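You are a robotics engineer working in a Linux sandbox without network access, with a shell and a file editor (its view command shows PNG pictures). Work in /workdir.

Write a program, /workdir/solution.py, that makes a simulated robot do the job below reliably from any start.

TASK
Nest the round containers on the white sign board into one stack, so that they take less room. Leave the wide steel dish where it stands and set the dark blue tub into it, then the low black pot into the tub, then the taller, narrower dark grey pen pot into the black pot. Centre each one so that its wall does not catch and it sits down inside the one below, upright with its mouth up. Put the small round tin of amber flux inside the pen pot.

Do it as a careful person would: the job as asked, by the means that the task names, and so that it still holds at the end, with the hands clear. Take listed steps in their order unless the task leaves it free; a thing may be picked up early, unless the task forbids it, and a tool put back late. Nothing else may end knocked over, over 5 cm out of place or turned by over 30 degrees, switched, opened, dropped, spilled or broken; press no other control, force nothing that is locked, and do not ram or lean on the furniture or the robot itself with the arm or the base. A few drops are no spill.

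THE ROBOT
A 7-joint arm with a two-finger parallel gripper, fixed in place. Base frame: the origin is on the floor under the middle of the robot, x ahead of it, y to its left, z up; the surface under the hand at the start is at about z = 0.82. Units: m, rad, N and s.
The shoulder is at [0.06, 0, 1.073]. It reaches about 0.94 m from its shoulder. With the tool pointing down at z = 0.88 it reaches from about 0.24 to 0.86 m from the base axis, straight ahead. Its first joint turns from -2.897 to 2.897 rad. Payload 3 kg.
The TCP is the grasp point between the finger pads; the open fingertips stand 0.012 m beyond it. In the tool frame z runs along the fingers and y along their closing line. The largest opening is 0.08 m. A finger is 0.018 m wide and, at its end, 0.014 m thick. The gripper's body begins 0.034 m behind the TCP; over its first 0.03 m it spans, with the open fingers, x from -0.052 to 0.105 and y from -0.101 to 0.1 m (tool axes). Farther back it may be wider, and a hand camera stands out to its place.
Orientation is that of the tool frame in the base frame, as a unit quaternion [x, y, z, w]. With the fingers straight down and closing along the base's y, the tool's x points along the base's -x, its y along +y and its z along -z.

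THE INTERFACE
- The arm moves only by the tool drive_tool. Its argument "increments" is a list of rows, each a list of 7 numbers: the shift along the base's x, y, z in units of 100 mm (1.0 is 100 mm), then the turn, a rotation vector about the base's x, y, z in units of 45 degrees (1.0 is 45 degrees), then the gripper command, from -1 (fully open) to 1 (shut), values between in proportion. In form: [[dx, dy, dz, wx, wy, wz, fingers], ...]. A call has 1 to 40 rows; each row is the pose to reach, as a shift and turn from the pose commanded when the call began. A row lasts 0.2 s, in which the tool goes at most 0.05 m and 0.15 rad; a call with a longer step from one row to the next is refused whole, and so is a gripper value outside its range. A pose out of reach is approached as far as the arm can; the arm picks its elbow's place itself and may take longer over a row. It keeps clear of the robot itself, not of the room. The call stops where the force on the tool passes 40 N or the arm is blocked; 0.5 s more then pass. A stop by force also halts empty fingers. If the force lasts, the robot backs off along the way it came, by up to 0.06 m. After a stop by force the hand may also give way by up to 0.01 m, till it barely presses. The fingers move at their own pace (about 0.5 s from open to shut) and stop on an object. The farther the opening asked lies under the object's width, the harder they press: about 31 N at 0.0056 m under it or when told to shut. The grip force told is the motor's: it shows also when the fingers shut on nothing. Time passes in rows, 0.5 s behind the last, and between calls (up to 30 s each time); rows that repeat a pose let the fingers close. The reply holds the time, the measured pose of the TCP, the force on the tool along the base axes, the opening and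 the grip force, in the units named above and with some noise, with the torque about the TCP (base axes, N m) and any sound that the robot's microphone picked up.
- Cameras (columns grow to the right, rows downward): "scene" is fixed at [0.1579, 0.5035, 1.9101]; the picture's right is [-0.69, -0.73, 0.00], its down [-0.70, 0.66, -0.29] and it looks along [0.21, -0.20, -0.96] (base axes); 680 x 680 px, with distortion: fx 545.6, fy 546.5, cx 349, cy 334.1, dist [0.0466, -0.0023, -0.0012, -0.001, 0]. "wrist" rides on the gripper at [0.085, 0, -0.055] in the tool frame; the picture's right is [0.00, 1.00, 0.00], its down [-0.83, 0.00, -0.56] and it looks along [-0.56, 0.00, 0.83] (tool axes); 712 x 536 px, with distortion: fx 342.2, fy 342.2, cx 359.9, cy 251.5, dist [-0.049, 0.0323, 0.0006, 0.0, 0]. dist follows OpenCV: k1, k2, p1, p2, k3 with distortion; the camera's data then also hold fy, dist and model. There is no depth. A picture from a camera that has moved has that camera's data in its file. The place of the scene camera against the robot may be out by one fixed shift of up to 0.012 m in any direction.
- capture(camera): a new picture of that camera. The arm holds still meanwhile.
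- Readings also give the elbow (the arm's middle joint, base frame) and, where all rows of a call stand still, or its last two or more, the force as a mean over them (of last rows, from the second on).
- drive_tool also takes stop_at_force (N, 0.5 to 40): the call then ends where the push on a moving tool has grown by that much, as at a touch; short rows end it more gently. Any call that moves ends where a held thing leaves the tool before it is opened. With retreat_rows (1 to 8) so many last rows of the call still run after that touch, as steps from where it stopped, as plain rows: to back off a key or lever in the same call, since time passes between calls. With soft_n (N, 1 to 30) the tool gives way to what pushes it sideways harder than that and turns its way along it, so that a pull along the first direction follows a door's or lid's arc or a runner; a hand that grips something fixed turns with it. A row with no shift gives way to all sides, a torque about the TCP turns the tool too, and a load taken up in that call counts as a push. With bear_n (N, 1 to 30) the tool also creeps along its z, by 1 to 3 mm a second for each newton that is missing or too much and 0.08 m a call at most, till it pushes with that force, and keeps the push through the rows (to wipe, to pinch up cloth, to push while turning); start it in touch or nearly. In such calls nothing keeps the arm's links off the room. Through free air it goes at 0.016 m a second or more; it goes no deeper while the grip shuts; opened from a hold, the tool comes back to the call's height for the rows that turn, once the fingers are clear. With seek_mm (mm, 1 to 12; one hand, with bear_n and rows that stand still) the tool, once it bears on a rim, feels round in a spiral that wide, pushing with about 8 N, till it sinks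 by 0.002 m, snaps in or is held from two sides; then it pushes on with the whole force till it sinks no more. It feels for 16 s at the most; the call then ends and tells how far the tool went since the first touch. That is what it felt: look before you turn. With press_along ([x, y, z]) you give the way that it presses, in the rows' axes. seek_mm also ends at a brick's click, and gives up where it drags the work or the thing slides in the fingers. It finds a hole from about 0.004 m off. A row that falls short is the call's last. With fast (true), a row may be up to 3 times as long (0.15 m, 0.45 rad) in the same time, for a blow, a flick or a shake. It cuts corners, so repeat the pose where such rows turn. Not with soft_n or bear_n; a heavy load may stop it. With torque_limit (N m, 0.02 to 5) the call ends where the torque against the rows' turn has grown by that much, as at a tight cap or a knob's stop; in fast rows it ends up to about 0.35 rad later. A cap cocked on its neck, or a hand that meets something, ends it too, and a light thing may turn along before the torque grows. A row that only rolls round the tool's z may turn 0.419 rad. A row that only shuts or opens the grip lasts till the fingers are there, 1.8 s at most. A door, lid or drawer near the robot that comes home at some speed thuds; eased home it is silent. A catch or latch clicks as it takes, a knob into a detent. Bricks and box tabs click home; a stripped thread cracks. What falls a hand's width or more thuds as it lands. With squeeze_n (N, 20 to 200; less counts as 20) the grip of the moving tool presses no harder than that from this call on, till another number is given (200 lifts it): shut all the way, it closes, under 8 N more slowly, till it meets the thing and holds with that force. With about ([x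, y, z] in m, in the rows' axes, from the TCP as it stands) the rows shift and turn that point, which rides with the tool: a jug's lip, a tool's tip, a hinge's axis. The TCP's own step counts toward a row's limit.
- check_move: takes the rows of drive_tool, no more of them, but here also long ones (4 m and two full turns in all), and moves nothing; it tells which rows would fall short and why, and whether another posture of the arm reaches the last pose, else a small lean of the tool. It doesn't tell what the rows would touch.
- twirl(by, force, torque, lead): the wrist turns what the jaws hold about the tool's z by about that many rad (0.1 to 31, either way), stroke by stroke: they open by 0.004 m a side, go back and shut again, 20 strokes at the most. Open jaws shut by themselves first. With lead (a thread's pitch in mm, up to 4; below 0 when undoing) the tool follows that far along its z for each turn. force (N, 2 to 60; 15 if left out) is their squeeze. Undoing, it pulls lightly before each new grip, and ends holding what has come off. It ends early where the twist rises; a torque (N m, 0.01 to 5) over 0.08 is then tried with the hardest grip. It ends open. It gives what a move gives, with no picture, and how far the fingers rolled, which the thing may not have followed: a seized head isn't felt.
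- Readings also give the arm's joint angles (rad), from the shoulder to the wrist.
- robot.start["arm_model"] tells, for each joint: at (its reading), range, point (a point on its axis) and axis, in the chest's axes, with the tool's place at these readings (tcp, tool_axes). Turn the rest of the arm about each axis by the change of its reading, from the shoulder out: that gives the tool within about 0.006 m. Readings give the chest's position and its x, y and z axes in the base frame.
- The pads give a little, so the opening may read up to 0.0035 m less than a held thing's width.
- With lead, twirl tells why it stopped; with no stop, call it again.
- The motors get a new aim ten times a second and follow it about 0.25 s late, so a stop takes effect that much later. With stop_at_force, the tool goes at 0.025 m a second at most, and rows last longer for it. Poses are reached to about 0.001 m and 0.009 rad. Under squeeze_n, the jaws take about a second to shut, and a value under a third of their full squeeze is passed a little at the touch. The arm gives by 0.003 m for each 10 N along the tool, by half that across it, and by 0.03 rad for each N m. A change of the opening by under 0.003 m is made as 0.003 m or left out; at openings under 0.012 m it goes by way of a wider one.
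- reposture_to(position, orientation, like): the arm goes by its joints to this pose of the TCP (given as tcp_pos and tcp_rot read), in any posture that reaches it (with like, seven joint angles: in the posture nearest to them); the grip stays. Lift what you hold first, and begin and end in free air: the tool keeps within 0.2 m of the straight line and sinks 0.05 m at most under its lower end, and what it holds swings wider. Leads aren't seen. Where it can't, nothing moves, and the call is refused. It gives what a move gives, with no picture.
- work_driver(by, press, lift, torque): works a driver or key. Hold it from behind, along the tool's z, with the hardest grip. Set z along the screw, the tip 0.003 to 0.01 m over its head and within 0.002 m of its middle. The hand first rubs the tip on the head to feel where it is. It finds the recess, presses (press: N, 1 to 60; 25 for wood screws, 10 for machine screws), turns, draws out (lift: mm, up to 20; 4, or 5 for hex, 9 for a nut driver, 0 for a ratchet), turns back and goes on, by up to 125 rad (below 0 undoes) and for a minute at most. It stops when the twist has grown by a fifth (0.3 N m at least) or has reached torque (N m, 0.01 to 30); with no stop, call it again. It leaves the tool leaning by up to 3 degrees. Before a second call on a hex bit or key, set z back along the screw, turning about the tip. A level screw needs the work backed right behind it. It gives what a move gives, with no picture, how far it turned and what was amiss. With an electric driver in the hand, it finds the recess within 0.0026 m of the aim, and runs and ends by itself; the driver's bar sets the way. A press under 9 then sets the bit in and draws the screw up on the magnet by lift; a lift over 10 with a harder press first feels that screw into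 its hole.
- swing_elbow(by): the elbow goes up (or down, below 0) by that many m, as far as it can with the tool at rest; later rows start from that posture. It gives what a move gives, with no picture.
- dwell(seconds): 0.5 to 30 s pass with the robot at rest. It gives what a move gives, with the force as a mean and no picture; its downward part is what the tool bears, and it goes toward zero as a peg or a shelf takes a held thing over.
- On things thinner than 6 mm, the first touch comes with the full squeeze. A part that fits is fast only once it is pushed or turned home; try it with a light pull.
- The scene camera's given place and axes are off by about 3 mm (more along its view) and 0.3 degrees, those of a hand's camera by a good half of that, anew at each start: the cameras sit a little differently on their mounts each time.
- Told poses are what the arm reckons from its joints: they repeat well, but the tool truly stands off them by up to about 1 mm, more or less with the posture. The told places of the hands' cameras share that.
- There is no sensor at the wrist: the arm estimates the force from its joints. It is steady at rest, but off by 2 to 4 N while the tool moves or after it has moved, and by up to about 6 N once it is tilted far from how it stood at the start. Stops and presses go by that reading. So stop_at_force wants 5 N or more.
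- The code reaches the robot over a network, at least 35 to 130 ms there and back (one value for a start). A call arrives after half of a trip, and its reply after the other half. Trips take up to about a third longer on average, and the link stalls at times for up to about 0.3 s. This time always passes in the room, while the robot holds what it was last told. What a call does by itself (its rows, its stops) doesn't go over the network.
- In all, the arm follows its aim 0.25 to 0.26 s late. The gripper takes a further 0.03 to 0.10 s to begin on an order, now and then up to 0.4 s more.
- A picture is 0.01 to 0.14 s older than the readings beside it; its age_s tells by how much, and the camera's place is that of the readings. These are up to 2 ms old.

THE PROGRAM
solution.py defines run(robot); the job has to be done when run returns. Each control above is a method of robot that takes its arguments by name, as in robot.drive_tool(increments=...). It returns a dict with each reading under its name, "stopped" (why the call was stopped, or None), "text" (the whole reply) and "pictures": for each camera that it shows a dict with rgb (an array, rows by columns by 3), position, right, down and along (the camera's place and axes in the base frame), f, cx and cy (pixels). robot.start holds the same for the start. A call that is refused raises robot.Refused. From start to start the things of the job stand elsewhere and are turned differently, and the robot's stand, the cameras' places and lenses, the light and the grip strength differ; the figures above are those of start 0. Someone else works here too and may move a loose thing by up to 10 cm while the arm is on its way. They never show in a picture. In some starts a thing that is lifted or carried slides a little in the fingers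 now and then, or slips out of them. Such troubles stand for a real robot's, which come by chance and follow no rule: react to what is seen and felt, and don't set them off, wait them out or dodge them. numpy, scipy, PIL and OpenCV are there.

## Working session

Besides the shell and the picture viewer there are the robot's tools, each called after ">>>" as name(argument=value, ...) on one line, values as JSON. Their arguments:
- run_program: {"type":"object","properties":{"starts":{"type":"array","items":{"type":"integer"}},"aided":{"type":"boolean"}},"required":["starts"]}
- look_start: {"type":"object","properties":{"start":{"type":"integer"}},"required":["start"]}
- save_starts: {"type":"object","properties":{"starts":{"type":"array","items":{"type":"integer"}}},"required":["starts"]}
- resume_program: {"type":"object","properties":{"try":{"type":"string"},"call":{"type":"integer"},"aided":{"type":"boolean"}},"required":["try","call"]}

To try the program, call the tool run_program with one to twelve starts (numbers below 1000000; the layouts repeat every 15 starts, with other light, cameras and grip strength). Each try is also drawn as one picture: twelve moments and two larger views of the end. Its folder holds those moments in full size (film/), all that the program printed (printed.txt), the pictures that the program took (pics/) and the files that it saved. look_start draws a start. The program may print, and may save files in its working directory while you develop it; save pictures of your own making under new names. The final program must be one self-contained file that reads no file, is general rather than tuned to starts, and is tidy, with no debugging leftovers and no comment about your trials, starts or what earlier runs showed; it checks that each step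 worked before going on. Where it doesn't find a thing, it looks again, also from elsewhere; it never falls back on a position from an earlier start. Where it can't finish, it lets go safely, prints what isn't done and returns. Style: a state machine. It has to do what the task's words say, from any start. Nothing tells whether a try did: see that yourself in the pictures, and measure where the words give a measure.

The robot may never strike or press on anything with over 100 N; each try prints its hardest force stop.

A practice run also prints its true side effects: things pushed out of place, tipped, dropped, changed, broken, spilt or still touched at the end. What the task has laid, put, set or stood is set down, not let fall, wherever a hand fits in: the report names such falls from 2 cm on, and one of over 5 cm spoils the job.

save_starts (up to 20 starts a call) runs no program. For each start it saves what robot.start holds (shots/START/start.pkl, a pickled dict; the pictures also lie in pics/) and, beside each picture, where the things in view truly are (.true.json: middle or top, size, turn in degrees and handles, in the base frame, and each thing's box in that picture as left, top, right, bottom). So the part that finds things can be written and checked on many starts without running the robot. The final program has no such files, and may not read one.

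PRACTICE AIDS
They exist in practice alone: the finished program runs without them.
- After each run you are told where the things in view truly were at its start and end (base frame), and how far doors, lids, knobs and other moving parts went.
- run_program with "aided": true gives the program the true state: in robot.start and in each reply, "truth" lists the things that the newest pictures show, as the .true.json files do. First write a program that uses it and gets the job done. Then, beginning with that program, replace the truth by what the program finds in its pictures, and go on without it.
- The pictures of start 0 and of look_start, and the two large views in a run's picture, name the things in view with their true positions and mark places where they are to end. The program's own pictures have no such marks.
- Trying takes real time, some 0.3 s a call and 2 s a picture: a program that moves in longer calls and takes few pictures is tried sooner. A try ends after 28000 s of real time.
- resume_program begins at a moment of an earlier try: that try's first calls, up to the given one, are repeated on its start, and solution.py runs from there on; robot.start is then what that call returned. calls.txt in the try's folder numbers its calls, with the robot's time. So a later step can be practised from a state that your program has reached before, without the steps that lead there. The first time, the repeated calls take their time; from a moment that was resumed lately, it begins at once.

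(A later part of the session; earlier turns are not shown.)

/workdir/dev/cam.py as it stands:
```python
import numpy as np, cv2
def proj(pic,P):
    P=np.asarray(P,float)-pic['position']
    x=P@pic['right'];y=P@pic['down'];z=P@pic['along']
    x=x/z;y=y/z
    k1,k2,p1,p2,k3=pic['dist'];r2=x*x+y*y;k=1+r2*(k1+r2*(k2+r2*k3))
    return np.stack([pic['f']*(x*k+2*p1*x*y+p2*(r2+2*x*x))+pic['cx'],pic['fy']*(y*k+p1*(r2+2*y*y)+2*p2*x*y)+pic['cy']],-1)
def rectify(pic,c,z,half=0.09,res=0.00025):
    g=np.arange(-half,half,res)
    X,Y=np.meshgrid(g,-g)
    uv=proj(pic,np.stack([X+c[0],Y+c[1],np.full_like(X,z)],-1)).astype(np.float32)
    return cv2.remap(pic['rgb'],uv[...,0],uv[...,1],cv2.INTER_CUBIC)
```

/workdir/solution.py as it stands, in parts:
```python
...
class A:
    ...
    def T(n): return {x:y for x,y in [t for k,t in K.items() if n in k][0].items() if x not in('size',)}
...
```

```bash
cd /workdir
cat > /tmp/v.py <<'EOF'
import sys;sys.path.insert(0,'dev')
from cam import *
import pickle
L=pickle.load(open('runs/002_start14/log.pkl','rb'))
out=[]
for i,n,z,R in [(0,'tub',0.868,0.068),(2,'scrap',0.873,0.048),(4,'dish',0.861,0.073),(6,'pen',0.918,0.039)]:
    pic=L[i]['pictures']['wrist'];c=[t for t in L[i]['truth'] if n in t['name']][0]['centre']
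    a=np.linspace(0,2*np.pi,900);r=np.arange(R+0.01,R-0.014,-0.0001)
    A,Rr=np.meshgrid(a,r)
    uv=proj(pic,np.stack([c[0]+Rr*np.cos(A),c[1]+Rr*np.sin(A),np.full_like(A,z)],-1)).astype(np.float32)
    im=cv2.remap(pic['rgb'],uv[...,0],uv[...,1],cv2.INTER_CUBIC)
    im=(255*(im[:,:,::-1]/255.)**0.5).astype(np.uint8); im[100,::10]=(0,0,255)
    out.append(im[:240])
cv2.imwrite('/tmp/a.png',np.vstack([np.hstack(out[:2]),np.hstack(out[2:])]))
EOF
python3 /tmp/v.py
```

```text
(no output)
```

View /tmp/a.png

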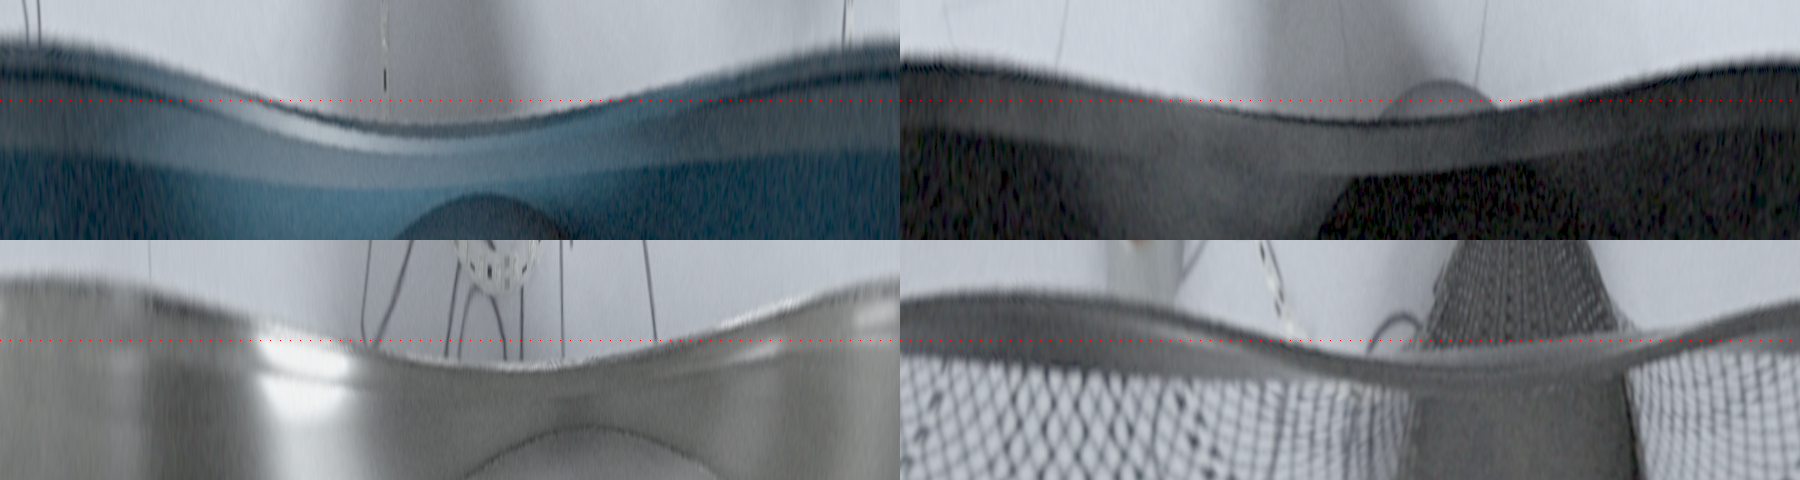

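```bash
cd /workdir; cat > /tmp/v.py <<'EOF'
import sys;sys.path.insert(0,'dev')
from cam import *
import pickle
out=[]
for i in [1,2,4,5,7,14,22,33]:
    s=pickle.load(open(f'shots/{i}/start.pkl','rb'));pic=s['pictures']['wrist']
    im=np.hstack([pic['rgb'][330:470,120:260],pic['rgb'][330:470,460:600]])[:,:,::-1]
    out.append(cv2.resize(im,None,fx=1.75,fy=1.75,interpolation=cv2.INTER_CUBIC))
    print(i,pic['rgb'].shape,pic['f'],pic['cx'],pic['cy'],pic['dist'],s['width'])
cv2.imwrite('/tmp/a.png',np.vstack([np.hstack(out[:4]),np.hstack(out[4:])]))
from scipy.spatial.transform import Rotation as Rot
A=[]
for i in range(60):
    s=pickle.load(open(f'shots/{i}/start.pkl','rb'));pic=s['pictures']['wrist']
    R=Rot.from_quat(s['tcp_rot']).as_matrix()
    A.append(np.r_[R.T@(pic['position']-s['tcp_pos']),R.T@pic['along'],pic['f'],pic['rgb'].shape[:2],s['pictures']['scene']['f'],s['pictures']['scene']['rgb'].shape[:2]])
print(np.round(np.min(A,0),4),np.round(np.max(A,0),4))
EOF
python3 /tmp/v.py
```

```text
1 (536, 712, 3) 342.2 359.9 251.5 [-0.049   0.0323  0.0006  0.      0.    ] 0.08
2 (536, 712, 3) 342.2 359.9 251.5 [-0.049   0.0323  0.0006  0.      0.    ] 0.08
4 (536, 712, 3) 342.2 359.9 251.5 [-0.049   0.0323  0.0006  0.      0.    ] 0.0799
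5 (536, 712, 3) 342.2 359.9 251.5 [-0.049   0.0323  0.0006  0.      0.    ] 0.08
7 (536, 712, 3) 342.2 359.9 251.5 [-0.049   0.0323  0.0006  0.      0.    ] 0.08
14 (536, 712, 3) 342.2 359.9 251.5 [-0.049   0.0323  0.0006  0.      0.    ] 0.08
22 (536, 712, 3) 342.2 359.9 251.5 [-0.049   0.0323  0.0006  0.      0.    ] 0.08
33 (536, 712, 3) 342.2 359.9 251.5 [-0.049   0.0323  0.0006  0.      0.    ] 0.08
[ 8.450e-02 -5.000e-04 -5.600e-02 -5.638e-01 -2.600e-03  8.259e-01
  3.422e+02  5.360e+02  7.120e+02  4.251e+02  6.800e+02  6.800e+02] [ 8.570e-02  6.000e-04 -5.490e-02 -5.602e-01  2.300e-03  8.284e-01
  3.422e+02  5.360e+02  7.120e+02  9.177e+02  6.800e+02  6.800e+02]
```

View /tmp/a.png

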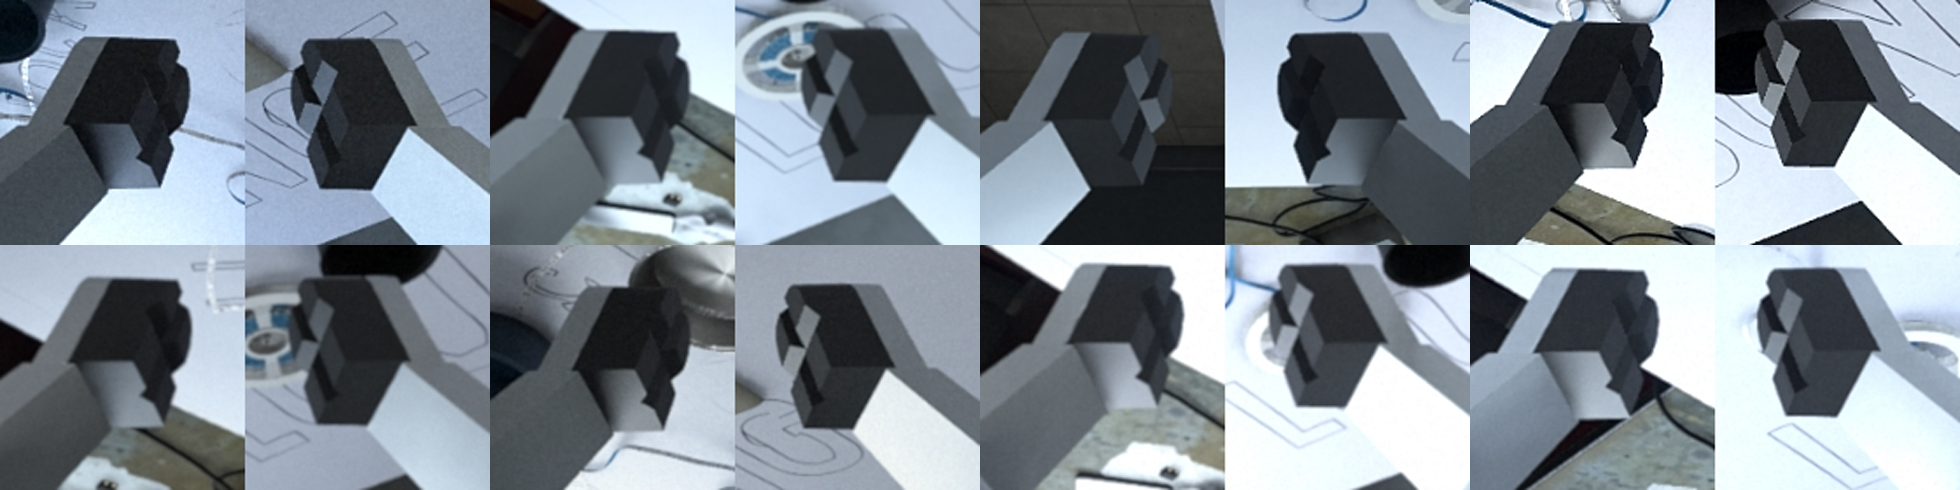

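```bash
cd /workdir; cat > dev/p1_vision.py <<'EOF'
"""Nest a tub, a black pot and a pen pot in a steel dish, and put a tin of flux in the pen pot.

Each thing is found by its round rim and pinched by its wall. Just before it is set down, the hand
camera measures both the held rim and the rim that is to take it.
"""
from dataclasses import dataclass, replace

import cv2
import numpy as np
from scipy.optimize import least_squares, minimize
from scipy.spatial.transform import Rotation

BOARD_Z = 0.82
UP = np.array([0.0, 0.0, 1.0])
FINGERTIP = 0.012


# ---------------------------------------------------------------- the things

@dataclass(frozen=True)
class Kind:
    """A round container. Lengths are in m, angles in rad."""
    name: str
    height: float
    radius: float              # outside, at the mouth
    foot_radius: float
    bead: tuple                # the visible rim: radius, depth under the top, half width, half height
    edges: tuple               # its outlines: (+1 outer / -1 inner, +1 brighter outward / -1 darker / 0 either)
    seat: float = 0.0          # how far its top stands over the top of the one that it is nested in
    pinch_radius: float = 0.0  # the middle of the wall where it is pinched
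    pinch_depth: float = 0.0   # how far the fingertips reach down the wall
    wall_lean: float = 0.0     # the wall's outward slope there


DISH = Kind("steel dish", 0.042, 0.075, 0.066, (0.0725, 0.001, 0.001, 0.001), ((1, 0),))
TUB = Kind("blue tub", 0.047, 0.070, 0.054, (0.0675, 0.0015, 0.001, 0.0015), ((1, 0),),
           0.019, 0.066, 0.012, 0.44)
POT = Kind("black pot", 0.054, 0.050, 0.038, (0.0475, 0.001, 0.001, 0.001), ((1, 0),),
           0.011, 0.0465, 0.020, 0.25)
PEN_POT = Kind("pen pot", 0.098, 0.040, 0.040, (0.038, 0.003, 0.0018, 0.003), ((1, 1), (-1, -1)),
               0.069, 0.038, 0.020, 0.0)
TIN = Kind("tin of flux", 0.016, 0.026, 0.026, (0.0215, 0.002, 0.0, 0.002), ((-1, -1),),
           -0.078, 0.0237, 0.0034, 0.0)
KINDS = (DISH, TUB, POT, PEN_POT, TIN)


@dataclass(frozen=True)
class Thing:
    """A container at a place: the middle of its mouth, and the way that the mouth faces."""
    kind: Kind
    top: np.ndarray
    axis: np.ndarray

    @property
    def foot(self):
        return self.top - self.axis * self.kind.height

    @property
    def tilt(self):
        return float(np.arccos(np.clip(self.axis[2], -1, 1)))

    def outline(self):
        """Points round the mouth and round the foot."""
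        out = spokes(self.axis, 24)
        return np.vstack([self.top + out * self.kind.radius, self.foot + out * self.kind.foot_radius])


def unit(v):
    return v / np.maximum(np.linalg.norm(v, axis=-1, keepdims=True), 1e-12)


def spokes(axis, count):
    """Unit vectors spread evenly round an axis."""
    a = unit(np.cross([0.0, 1.0, 0.0] if abs(axis[1]) < 0.9 else UP, axis))
    angles = np.arange(count)[:, None] * 2 * np.pi / count
    return np.cos(angles) * a + np.sin(angles) * np.cross(axis, a)


def turn(rotvec):
    return Rotation.from_rotvec(rotvec).as_matrix()


def lattice(*axes):
    """All combinations of the given values, one to a row."""
    return np.stack(np.meshgrid(*axes, indexing="ij"), -1).reshape(-1, len(axes))


# ---------------------------------------------------------------- pictures

class View:
    """A picture with its camera, and a mask of the pixels that are not hidden by the hand or its load."""

    def __init__(self, picture, shift=0.0):
        self.position = np.asarray(picture["position"], float) + shift
        self.axes = np.array([picture["right"], picture["down"], picture["along"]], float)
        self.focal = np.array([picture["f"], picture.get("fy", picture["f"])], float)
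        self.centre = np.array([picture["cx"], picture["cy"]], float)
        self.dist = picture.get("dist", np.zeros(5))
        rgb = cv2.GaussianBlur(np.asarray(picture["rgb"], np.float32), (0, 0), 0.7)
        grey = rgb.mean(2)
        white = np.median(rgb[grey >= np.percentile(grey, 70)], axis=0)
        self.rgb = rgb / white
        self.grey = self.rgb.mean(2)
        red, blue = self.rgb[..., 0], self.rgb[..., 2]
        self.warmth = (red - blue) / (red + blue + 0.1)
        self.free = np.ones(grey.shape, np.float32)

    def project(self, points):
        local = (points - self.position) @ self.axes.T
        flat = np.clip(local[..., :2] / np.maximum(local[..., 2:], 1e-4), -3, 3)
        x, y = flat[..., 0], flat[..., 1]
        k1, k2, p1, p2, k3 = self.dist
        r2 = x * x + y * y
        gain = 1 + r2 * (k1 + r2 * (k2 + r2 * k3))
        bent = np.stack([x * gain + 2 * p1 * x * y + p2 * (r2 + 2 * x * x),
                         y * gain + 2 * p2 * x * y + p1 * (r2 + 2 * y * y)], -1)
        return bent * self.focal + self.centre

    def hide(self, points):
        """Mask the convex body that these points span."""
        hull = cv2.convexHull(np.clip(self.project(points), -5000, 5000).astype(np.int32))
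        cv2.fillConvexPoly(self.free, hull, 0)
        cv2.polylines(self.free, [hull], True, 0, 7)

    def seen(self, image, points):
        """The image's values at those of the points that are in plain view."""
        pixels = self.project(points)
        return sample(image, pixels)[sample(self.free, pixels) > 0.99]


def sample(image, pixels):
    """The image's values at pixel places of any shape; zero outside the image."""
    rows = pixels.reshape(-1, pixels.shape[-2], 2).astype(np.float32)
    values = cv2.remap(image, rows, None, cv2.INTER_LINEAR)
    return values.reshape(pixels.shape[:-1] + image.shape[2:])


def slopes(image):
    return np.dstack([cv2.Sobel(image, cv2.CV_32F, 1, 0), cv2.Sobel(image, cv2.CV_32F, 0, 1)]) / 8


def likeness(view, thing):
    """Whether the colours at a ring are those of this kind of thing, standing on the white board."""
    kind, out = thing.kind, spokes(UP, 48)
    mouth = np.vstack([thing.top + out * kind.bead[0] * share for share in (0.2, 0.4, 0.6, 0.75, 0.85)])
    around = np.vstack([thing.top * [1, 1, 0] + UP * BOARD_Z + out * r for r in (0.095, 0.115)])
    inside, warmth, board = (view.seen(view.grey, mouth), view.seen(view.warmth, mouth),
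                             view.seen(view.grey, around))
    if len(inside) < 100 or len(board) < 15 or np.percentile(board, 60) < 0.5:
        return False
    white = np.percentile(board, 75)
    shade = np.median(inside) / white
    blue = np.mean(warmth < -0.12)
    if kind is TIN:
        return np.median(warmth) > 0.3
    if kind is TUB:
        return shade < 0.5 and blue > 0.25
    if kind is POT:
        return np.percentile(inside, 85) / white < 0.25 and blue < 0.25
    if kind is DISH:
        return shade > 0.25 and blue < 0.1
    floor = view.seen(view.grey, np.vstack([thing.foot + out * r for r in (0.01, 0.02, 0.03)]))
    return len(floor) > 30 and np.percentile(floor, 80) / white < 0.6 and shade > 0.15 and blue < 0.25


def detect(view, kind, level, middle, reach):
    """Upright things of a kind with their top at a level, within reach of a middle: (score, thing), best first."""
    cell = 0.002 if reach > 0.3 else 0.001
    radius, depth, half_width, _ = kind.bead
    steps = np.arange(-reach - radius, reach + radius, cell)
    xs, ys = np.meshgrid(middle[0] + steps, middle[1] + steps)
    pixels = view.project(np.dstack([xs, ys, np.full_like(xs, level - depth)]))
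    plan = sample(view.warmth * 2 if kind is TIN else np.log(view.grey + 0.1), pixels)
    free = cv2.erode(sample(view.free, pixels), np.ones((5, 5))) > 0.99
    gx, gy = np.moveaxis(slopes(plan), -1, 0)
    gain = free / (gx * gx + gy * gy + (12 * cell) ** 2)

    half = int(radius / cell) + 5
    u, v = np.meshgrid(*[np.arange(-half, half + 1, dtype=np.float32)] * 2)
    ring = np.exp(-0.5 * ((np.hypot(u, v) * cell - radius - half_width / 2) / 0.0015) ** 2)
    ring, angle = ring / ring.sum(), 2 * np.arctan2(v, u)
    score = sum(cv2.filter2D((field * gain).astype(np.float32), -1, ring * wave(angle),
                             borderType=cv2.BORDER_CONSTANT)
                for field, wave in ((gx * gx - gy * gy, np.cos), (2 * gx * gy, np.sin)))

    peaks = (score >= cv2.dilate(score, np.ones((half, half)))) & (score > 0.25)
    found = [(float(score[i, j]), Thing(kind, np.array([xs[i, j], ys[i, j], level]), UP))
             for i, j in zip(*np.nonzero(peaks))]
    return sorted((hit for hit in found if likeness(view, hit[1])), key=lambda hit: -hit[0])


def bead_outlines(view, thing, out):
    """The pixels of the rim's outlines at the given spokes, shaped (outline, spoke, 2)."""
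    radius, depth, half_width, half_height = thing.kind.bead
    line = thing.top - thing.axis * depth + out * radius
    ray = line - view.position
    across, along = np.sum(ray * out, -1, keepdims=True), (ray @ thing.axis)[:, None]
    a, b = -along * half_width, across * half_height
    bulge = (out * a * half_width + thing.axis * b * half_height) / np.maximum(np.hypot(a, b), 1e-12)
    return np.array([view.project(line + side * bulge) for side, _ in thing.kind.edges])


def fit_rim(view, guess, pivot, spread):
    """Fit a rim to the picture's edges.

    The guess may be off by a shift and by a tilt about the pivot; spread gives the usual size of
    each (x, y, z, tilt). Returns the fitted thing and the share of its outline that lies on edges.
    """
    kind, count, fine = guess.kind, 72, 5
    spread = np.array([*spread, spread[-1]], float)
    tilt_axes = spokes(guess.axis, 4)[:2]
    first_spokes = spokes(guess.axis, count * fine)

    def posed(x):
        rot = turn((x[3:] * spread[3:]) @ tilt_axes)
        thing = Thing(kind, pivot + rot @ (guess.top - pivot) + x[:3] * spread[:3], rot @ guess.axis)
        return thing, bead_outlines(view, thing, first_spokes @ rot.T)

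    def middles(pixels):
        return pixels[:, fine // 2::fine].reshape(-1, 2)

    def search(x):
        """Edge strength along the outlines' normals, and how each unknown moves the outlines along them."""
        pixels = posed(x)[1]
        tangent = unit(np.roll(pixels, -1, 1) - np.roll(pixels, 1, 1))
        normal = tangent[..., ::-1] * [1, -1]
        normal *= np.sign(np.sum(normal * (pixels - pixels.mean(1, keepdims=True))))
        scan = pixels[:, :, None] + normal[:, :, None] * offsets[:, None]
        shape = (-1, fine, len(offsets))
        profile = sample(view.warmth if kind is TIN else view.grey, scan).reshape(shape).mean(1)
        free = sample(view.free, scan).reshape(shape).min(1)
        free = cv2.erode(free, np.ones((1, 7))) > 0.99
        rise = np.gradient(cv2.GaussianBlur(profile, (9, 1), 1.2), offsets, axis=1)
        sign = np.repeat([polarity for _, polarity in kind.edges], count)[:, None]
        rise = np.where(sign == 0, np.abs(rise), np.maximum(rise * sign, 0)) * free
        faint = 0.03 if kind is TIN else 0.004 + 0.04 * cv2.blur(profile, (17, 1))
        peak = (rise > np.roll(rise, 1, 1)) & (rise >= np.roll(rise, -1, 1))
        strength = peak * rise / (rise + faint)
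        origin, normal = middles(pixels), middles(normal)
        moves = np.array([np.sum((middles(posed(x + 0.1 * e)[1]) - origin) * normal, -1) * 10 for e in np.eye(5)])
        return strength.astype(np.float32), rise, origin, normal, moves

    def best_of(steps, x, blur):
        strength, _, _, _, moves = search(x)
        bell = np.exp(-0.5 * (np.arange(-12, 13) * 0.5 / blur) ** 2)
        near = np.max([np.roll(strength, k - 12, 1) * w for k, w in enumerate(bell)], axis=0)
        index = np.clip(np.rint((steps @ moves - offsets[0]) * 2).astype(int), 0, len(offsets) - 1)
        votes = near[np.arange(len(near)), index].sum(1)
        return x + steps[np.argmax(votes - 0.15 * np.sum((x + steps) ** 2, 1))]

    offsets = np.arange(-60, 60.1, 0.5)
    x, cloud = np.zeros(5), np.random.default_rng(0).normal(size=(20000, 5))
    for size, blur in ((1.3, 2.5), (0.5, 1.6), (0.15, 1.0)):
        x = best_of(np.vstack([np.zeros(5), cloud * size]), x, blur)

    for _ in range(3):
        strength, rise, origin, normal, _ = search(x)
        weight = strength * np.exp(-0.5 * (offsets / 1.5) ** 2)
        rows, at = np.arange(len(weight)), np.clip(weight.argmax(1), 1, len(offsets) - 2)
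        before, peak, after = (rise[rows, at + k] for k in (-1, 0, 1))
        place = offsets[at] + 0.25 * np.clip((after - before) / np.maximum(2 * peak - before - after, 1e-9), -1, 1)
        trust = np.where(weight[rows, at] > 0.12, strength[rows, at], 0)

        def misses(x):
            return np.sum((middles(posed(x)[1]) - origin) * normal, -1) - place

        x = least_squares(lambda x: np.r_[np.arcsinh(misses(x) / 0.4) * trust, x], x).x
    return posed(x)[0], float(np.mean((trust > 0.25) & (np.abs(misses(x)) < 1.0)))


def camera_shift(view, position, rot, opening):
    """How far the hand camera sits off its told place (tool axes), from the edges of the finger pads."""
    lines = []
    for side in (-1, 1):
        inner = opening / 2
        lines += [np.linspace([0.009, side * (inner + 0.009), -0.002], [0.009, side * (inner + 0.009), 0.010], 12),
                  np.linspace([0.009, side * (inner + 0.002), FINGERTIP], [0.009, side * (inner + 0.008), FINGERTIP], 8)]
    points = np.vstack(lines)
    brighter = np.vstack([np.tile(way, (len(line), 1)) for line, way in zip(lines, ([0, -1, 0], [0, 0, 1],
                                                                                 [0, 1, 0], [0, 0, 1]))])
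    along = np.vstack([np.gradient(line, axis=0) for line in lines])

    def pixels(local):
        return view.project(position + local @ rot.T)

    normal = unit(pixels(points + along) - pixels(points))[:, ::-1] * [1, -1]
    normal *= np.sign(np.sum(normal * (pixels(points + brighter * 0.001) - pixels(points)), -1, keepdims=True))
    gradient = slopes(cv2.GaussianBlur(view.grey, (0, 0), 0.8))

    def score(shifts):
        rise = np.sum(sample(gradient, pixels(points - shifts[:, None])) * normal, -1)
        return np.mean(rise / (np.abs(rise) + 0.05), axis=1)

    trials = lattice(*[np.arange(-0.007, 0.0071, 0.0005)] * 3)
    best = trials[np.argmax(score(trials))]
    for step in (0.00025, 0.00008):
        trials = best + lattice(*[np.arange(-4, 5) * step] * 3)
        best = trials[np.argmax(score(trials))]
    return best, float(score(best[None])[0])
EOF
cat > dev/t_detect.py <<'EOF'
import sys,json,pickle,time
exec(open('dev/p1_vision.py').read())
NAMES={DISH:'dish',TUB:'tub',POT:'scrap pot',PEN_POT:'pen pot',TIN:'tin of'}
good={k:[] for k in KINDS}
for i in range(60):
    s=pickle.load(open(f'shots/{i}/start.pkl','rb'))
    tr=json.load(open(f'shots/{i}/pics/000_scene.true.json'))['things']
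    v=View(s['pictures']['scene']); msg=[]
    for k in KINDS:
        t=[t for t in tr if NAMES[k] in t['name']]
        hits=detect(v,k,BOARD_Z+k.height,(0.35,0.2),0.75)
        ok=False
        for sc,h in hits:
            e=np.linalg.norm(h.top[:2]-t[0]['centre'][:2]) if t else 9
            if e<0.025: ok=True; good[k].append((sc,e))
            else: msg.append('FP %s %.2f %s'%(k.name,sc,np.round(h.top[:2],2)))
        if not ok: msg.append('MISS '+k.name)
    if msg: print(i,msg)
for k in KINDS:
    g=np.array(good[k]); print(k.name,len(g),np.round(np.percentile(g[:,0],[0,10,50,100]),2),np.round(np.percentile(g[:,1],[50,100]),4))
EOF
time python3 dev/t_detect.py
cat > dev/t_cal.py <<'EOF'
import sys,json,pickle,time
exec(open('dev/p1_vision.py').read())
A=[]
for i in range(60):
    s=pickle.load(open(f'shots/{i}/start.pkl','rb'))
    b,sc=camera_shift(View(s['pictures']['wrist']),np.array(s['tcp_pos']),Rotation.from_quat(s['tcp_rot']).as_matrix(),s['width'])
    A.append(np.r_[b*1000,sc])
    if i in(8,14) or sc<0.4: print(i,np.round(A[-1],2))
A=np.array(A);print(np.round(A.mean(0),2),np.round(np.median(A,0),2),np.round(A.std(0),2),np.round(A.min(0),2),np.round(A.max(0),2))
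EOF
time python3 dev/t_cal.py
```

```text
0 ['FP steel dish 0.33 [1.04 0.5 ]', 'FP steel dish 0.30 [0.78 0.19]', 'FP steel dish 0.27 [ 0.73 -0.32]', 'FP steel dish 0.26 [0.92 0.56]', 'FP steel dish 0.26 [0.93 0.61]', 'FP black pot 0.31 [ 0.92 -0.26]', 'FP black pot 0.30 [ 0.95 -0.24]', 'FP black pot 0.27 [ 0.86 -0.3 ]', 'FP pen pot 0.39 [0.41 0.1 ]', 'FP pen pot 0.37 [0.21 0.15]', 'FP pen pot 0.36 [ 0.49 -0.12]', 'FP pen pot 0.35 [ 0.52 -0.15]', 'FP pen pot 0.30 [-0.1   0.46]', 'FP pen pot 0.29 [0.03 0.34]', 'FP pen pot 0.29 [0.13 0.23]', 'FP pen pot 0.28 [0.44 0.16]', 'FP pen pot 0.28 [-0.03  0.4 ]', 'FP pen pot 0.26 [-0.15  0.52]', 'FP pen pot 0.26 [ 0.66 -0.57]', 'FP pen pot 0.25 [-0.06  0.42]', 'FP tin of flux 0.45 [ 0.7  -0.34]', 'FP tin of flux 0.30 [ 0.86 -0.33]', 'FP tin of flux 0.29 [ 0.92 -0.28]', 'FP tin of flux 0.27 [ 0.88 -0.42]']
1 ['FP steel dish 0.42 [ 0.01 -0.07]', 'FP steel dish 0.37 [-0.2  -0.13]', 'FP steel dish 0.34 [-0.21  0.56]', 'FP steel dish 0.33 [-0.34 -0.18]', 'FP steel dish 0.33 [-0.19 -0.03]', 'FP steel dish 0.31 [-0.05 -0.06]', 'FP steel dish 0.31 [0.42 0.44]', 'FP steel dish 0.30 [0.17 0.15]', 'FP steel dish 0.28 [-0.09  0.54]', 'FP steel dish 0.27 [-0.08  0.61]', 'FP steel dish 0.26 [0.74 0.04]', 'FP steel dish 0.26 [0.39 0.38]', 'FP pen pot 0.41 [0.52 0.09]', 'FP pen pot 0.41 [0.52 0.06]', 'FP pen pot 0.27 [0.2  0.11]', 'MISS pen pot']
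2 ['FP steel dish 0.46 [0.77 0.38]', 'FP steel dish 0.40 [0.2 0.1]', 'FP steel dish 0.40 [0.24 0.08]', 'FP steel dish 0.37 [-0.23 -0.29]', 'FP steel dish 0.36 [0.06 0.04]', 'FP steel dish 0.32 [0.72 0.83]', 'FP steel dish 0.30 [0.2  0.51]', 'FP steel dish 0.28 [0.22 0.56]', 'FP steel dish 0.27 [0.32 0.01]', 'FP steel dish 0.26 [0.24 0.65]', 'FP steel dish 0.26 [0.77 0.21]', 'FP steel dish 0.25 [0.71 0.08]', 'FP black pot 0.69 [0.56 0.12]', 'FP pen pot 0.50 [-0.07 -0.2 ]', 'FP pen pot 0.46 [0.56 0.12]', 'FP pen pot 0.35 [-0.08  0.03]', 'FP pen pot 0.35 [-0.2  -0.27]']
3 ['FP steel dish 0.38 [0.95 0.49]', 'FP steel dish 0.35 [0.85 0.6 ]', 'FP steel dish 0.34 [ 0.26 -0.03]', 'FP steel dish 0.32 [0.66 0.79]', 'FP steel dish 0.29 [ 0.7  -0.11]', 'FP steel dish 0.29 [0.24 0.55]', 'FP steel dish 0.26 [0.49 0.36]', 'FP steel dish 0.26 [ 0.65 -0.03]', 'FP steel dish 0.25 [0.42 0.01]', 'FP black pot 0.30 [0.15 0.11]', 'FP black pot 0.25 [0.12 0.14]', 'FP pen pot 0.37 [0.33 0.36]', 'FP pen pot 0.30 [0.68 0.59]', 'FP pen pot 0.30 [ 0.2  -0.14]', 'FP pen pot 0.29 [0.35 0.3 ]', 'FP pen pot 0.28 [0.2  0.08]', 'FP pen pot 0.26 [ 0.31 -0.03]', 'FP pen pot 0.26 [0.16 0.12]', 'MISS pen pot']
4 ['FP steel dish 0.49 [-0.03  0.15]', 'FP steel dish 0.42 [-0.19  0.05]', 'FP steel dish 0.39 [ 0.03 -0.21]', 'FP steel dish 0.37 [0.16 0.54]', 'FP steel dish 0.31 [-0.26 -0.07]', 'FP steel dish 0.29 [0.11 0.06]', 'FP steel dish 0.28 [-0.13 -0.14]', 'FP steel dish 0.27 [0.14 0.6 ]', 'FP steel dish 0.26 [0.38 0.58]', 'FP steel dish 0.26 [0.16 0.39]', 'FP steel dish 0.25 [0.59 0.76]', 'FP steel dish 0.25 [0.7  0.64]', 'FP steel dish 0.25 [0.26 0.97]', 'FP pen pot 0.52 [-0.02  0.15]', 'FP pen pot 0.45 [0.63 0.37]', 'FP pen pot 0.26 [ 0.1  -0.13]', 'FP pen pot 0.26 [-0.12  0.08]', 'FP pen pot 0.26 [-0.06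  0.13]']
5 ['FP steel dish 0.39 [0.2  0.36]', 'FP steel dish 0.36 [0.05 0.68]', 'FP steel dish 0.31 [-0.   -0.22]', 'FP steel dish 0.31 [0.58 0.09]', 'FP steel dish 0.30 [0.66 0.26]', 'FP steel dish 0.29 [-0.16 -0.13]', 'FP steel dish 0.29 [0.1  0.16]', 'FP steel dish 0.28 [0.6  0.13]', 'FP steel dish 0.26 [-0.07 -0.02]', 'FP steel dish 0.26 [0.16 0.1 ]', 'FP steel dish 0.26 [0.65 0.43]', 'FP steel dish 0.26 [0.46 0.66]', 'FP black pot 0.36 [ 0.31 -0.01]', 'FP black pot 0.30 [ 0.43 -0.13]', 'FP black pot 0.30 [ 0.5  -0.19]', 'FP black pot 0.29 [ 0.38 -0.07]', 'FP black pot 0.27 [0.27 0.03]', 'MISS black pot', 'FP pen pot 0.46 [-0.03  0.13]', 'FP pen pot 0.35 [0.58 0.66]', 'FP pen pot 0.27 [0.31 0.42]', 'FP pen pot 0.26 [0.11 0.57]', 'FP pen pot 0.25 [0.04 0.25]']
6 ['FP steel dish 0.78 [ 0.64 -0.36]', 'FP steel dish 0.35 [ 0.42 -0.24]', 'FP steel dish 0.35 [0.23 0.27]', 'FP steel dish 0.34 [0.27 0.22]', 'FP steel dish 0.34 [-0.26 -0.2 ]', 'FP steel dish 0.33 [1.07 0.46]', 'FP steel dish 0.32 [ 0.45 -0.1 ]', 'FP steel dish 0.32 [0.77 0.75]', 'FP steel dish 0.31 [-0.03 -0.01]', 'FP steel dish 0.31 [ 0.77 -0.  ]', 'FP steel dish 0.29 [ 0.61 -0.26]', 'FP steel dish 0.28 [ 0.43 -0.33]', 'FP steel dish 0.28 [-0.02 -0.45]', 'FP steel dish 0.27 [-0.13 -0.15]', 'FP steel dish 0.27 [ 0.31 -0.01]', 'FP steel dish 0.27 [ 0.8  -0.31]', 'FP steel dish 0.27 [ 0.35 -0.21]', 'FP steel dish 0.25 [0.96 0.52]', 'FP steel dish 0.25 [ 0.1  -0.24]', 'FP black pot 0.32 [ 0.99 -0.3 ]', 'FP black pot 0.27 [-0.22 -0.59]', 'FP pen pot 0.40 [ 0.63 -0.33]', 'FP pen pot 0.33 [0.41 0.31]', 'FP pen pot 0.33 [ 0.13 -0.08]', 'FP pen pot 0.33 [0.16 0.12]', 'FP pen pot 0.28 [-0.25 -0.19]', 'FP pen pot 0.27 [ 1.08 -0.25]', 'FP pen pot 0.25 [ 0.49 -0.11]', 'FP tin of flux 0.25 [ 1.01 -0.29]']
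7 ['FP steel dish 0.47 [0.38 0.15]', 'FP steel dish 0.44 [0.08 0.01]', 'FP steel dish 0.34 [0.68 0.79]', 'FP steel dish 0.30 [0.13 0.66]', 'FP steel dish 0.29 [0.09 0.62]', 'FP steel dish 0.28 [0.22 0.22]', 'FP steel dish 0.28 [0.24 0.16]', 'FP steel dish 0.26 [0.5  0.75]', 'FP steel dish 0.26 [ 0.02 -0.11]', 'FP steel dish 0.25 [0.15 0.14]', 'FP steel dish 0.25 [0.72 0.17]', 'FP steel dish 0.25 [0.46 0.7 ]', 'FP black pot 0.32 [0.14 0.12]', 'FP pen pot 0.51 [0.4  0.17]', 'FP pen pot 0.49 [0.36 0.31]', 'FP pen pot 0.47 [0.37 0.16]', 'FP pen pot 0.38 [0.14 0.13]', 'FP pen pot 0.30 [0.07 0.21]', 'FP pen pot 0.30 [0.23 0.26]', 'FP pen pot 0.27 [0.02 0.25]', 'MISS pen pot']
8 ['FP steel dish 0.71 [ 0.52 -0.22]', 'FP steel dish 0.34 [0.74 0.72]', 'FP steel dish 0.32 [ 0.37 -0.1 ]', 'FP steel dish 0.30 [ 0.38 -0.02]', 'FP steel dish 0.30 [0.12 0.42]', 'FP steel dish 0.29 [0.79 0.1 ]', 'FP steel dish 0.29 [0.17 0.46]', 'FP steel dish 0.28 [ 0.66 -0.14]', 'FP steel dish 0.27 [0.72 0.37]', 'FP steel dish 0.27 [ 0.31 -0.09]', 'FP steel dish 0.27 [ 0.13 -0.11]', 'FP steel dish 0.25 [0.36 0.16]', 'FP black pot 0.39 [0.18 0.1 ]', 'FP pen pot 0.64 [ 0.51 -0.2 ]', 'FP pen pot 0.36 [0.25 0.21]', 'FP pen pot 0.29 [ 0.47 -0.2 ]', 'FP pen pot 0.29 [ 0.31 -0.3 ]', 'FP pen pot 0.27 [0.16 0.11]', 'FP pen pot 0.27 [ 0.17 -0.06]', 'FP pen pot 0.26 [0.33 0.03]', 'FP pen pot 0.26 [0.05 0.25]', 'MISS pen pot']
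9 ['FP steel dish 0.45 [-0.25 -0.07]', 'FP steel dish 0.41 [-0.16  0.57]', 'FP steel dish 0.37 [0.16 0.62]', 'FP steel dish 0.35 [ 0.02 -0.04]', 'FP steel dish 0.35 [-0.34  0.57]', 'FP steel dish 0.34 [-0.32  0.22]', 'FP steel dish 0.33 [-0.03 -0.04]', 'FP steel dish 0.33 [-0.17 -0.08]', 'FP steel dish 0.31 [0.13 0.57]', 'FP steel dish 0.28 [-0.34 -0.15]', 'FP steel dish 0.27 [0.74 0.35]', 'FP pen pot 0.42 [0.5  0.05]', 'FP pen pot 0.38 [0.49 0.08]', 'FP pen pot 0.33 [-0.32 -0.15]', 'FP pen pot 0.30 [-0.28  0.12]', 'FP pen pot 0.26 [-0.21  0.51]']
10 ['FP steel dish 0.59 [ 0.38 -0.48]', 'FP steel dish 0.32 [ 0.27 -0.26]', 'FP steel dish 0.32 [0.98 0.05]', 'FP steel dish 0.30 [0.08 0.01]', 'FP steel dish 0.28 [ 0.99 -0.22]', 'FP steel dish 0.27 [ 0.58 -0.43]', 'FP steel dish 0.26 [ 0.13 -0.2 ]', 'FP pen pot 0.41 [ 0.37 -0.46]', 'FP pen pot 0.38 [0.43 0.  ]', 'FP pen pot 0.37 [ 0.37 -0.21]', 'FP pen pot 0.30 [ 0.15 -0.23]', 'FP pen pot 0.30 [-0.03  0.15]', 'FP pen pot 0.28 [0.15 0.23]', 'FP pen pot 0.27 [ 0.15 -0.47]', 'FP pen pot 0.27 [0.15 0.04]', 'FP pen pot 0.26 [ 0.43 -0.49]', 'FP pen pot 0.26 [0.15 0.13]']
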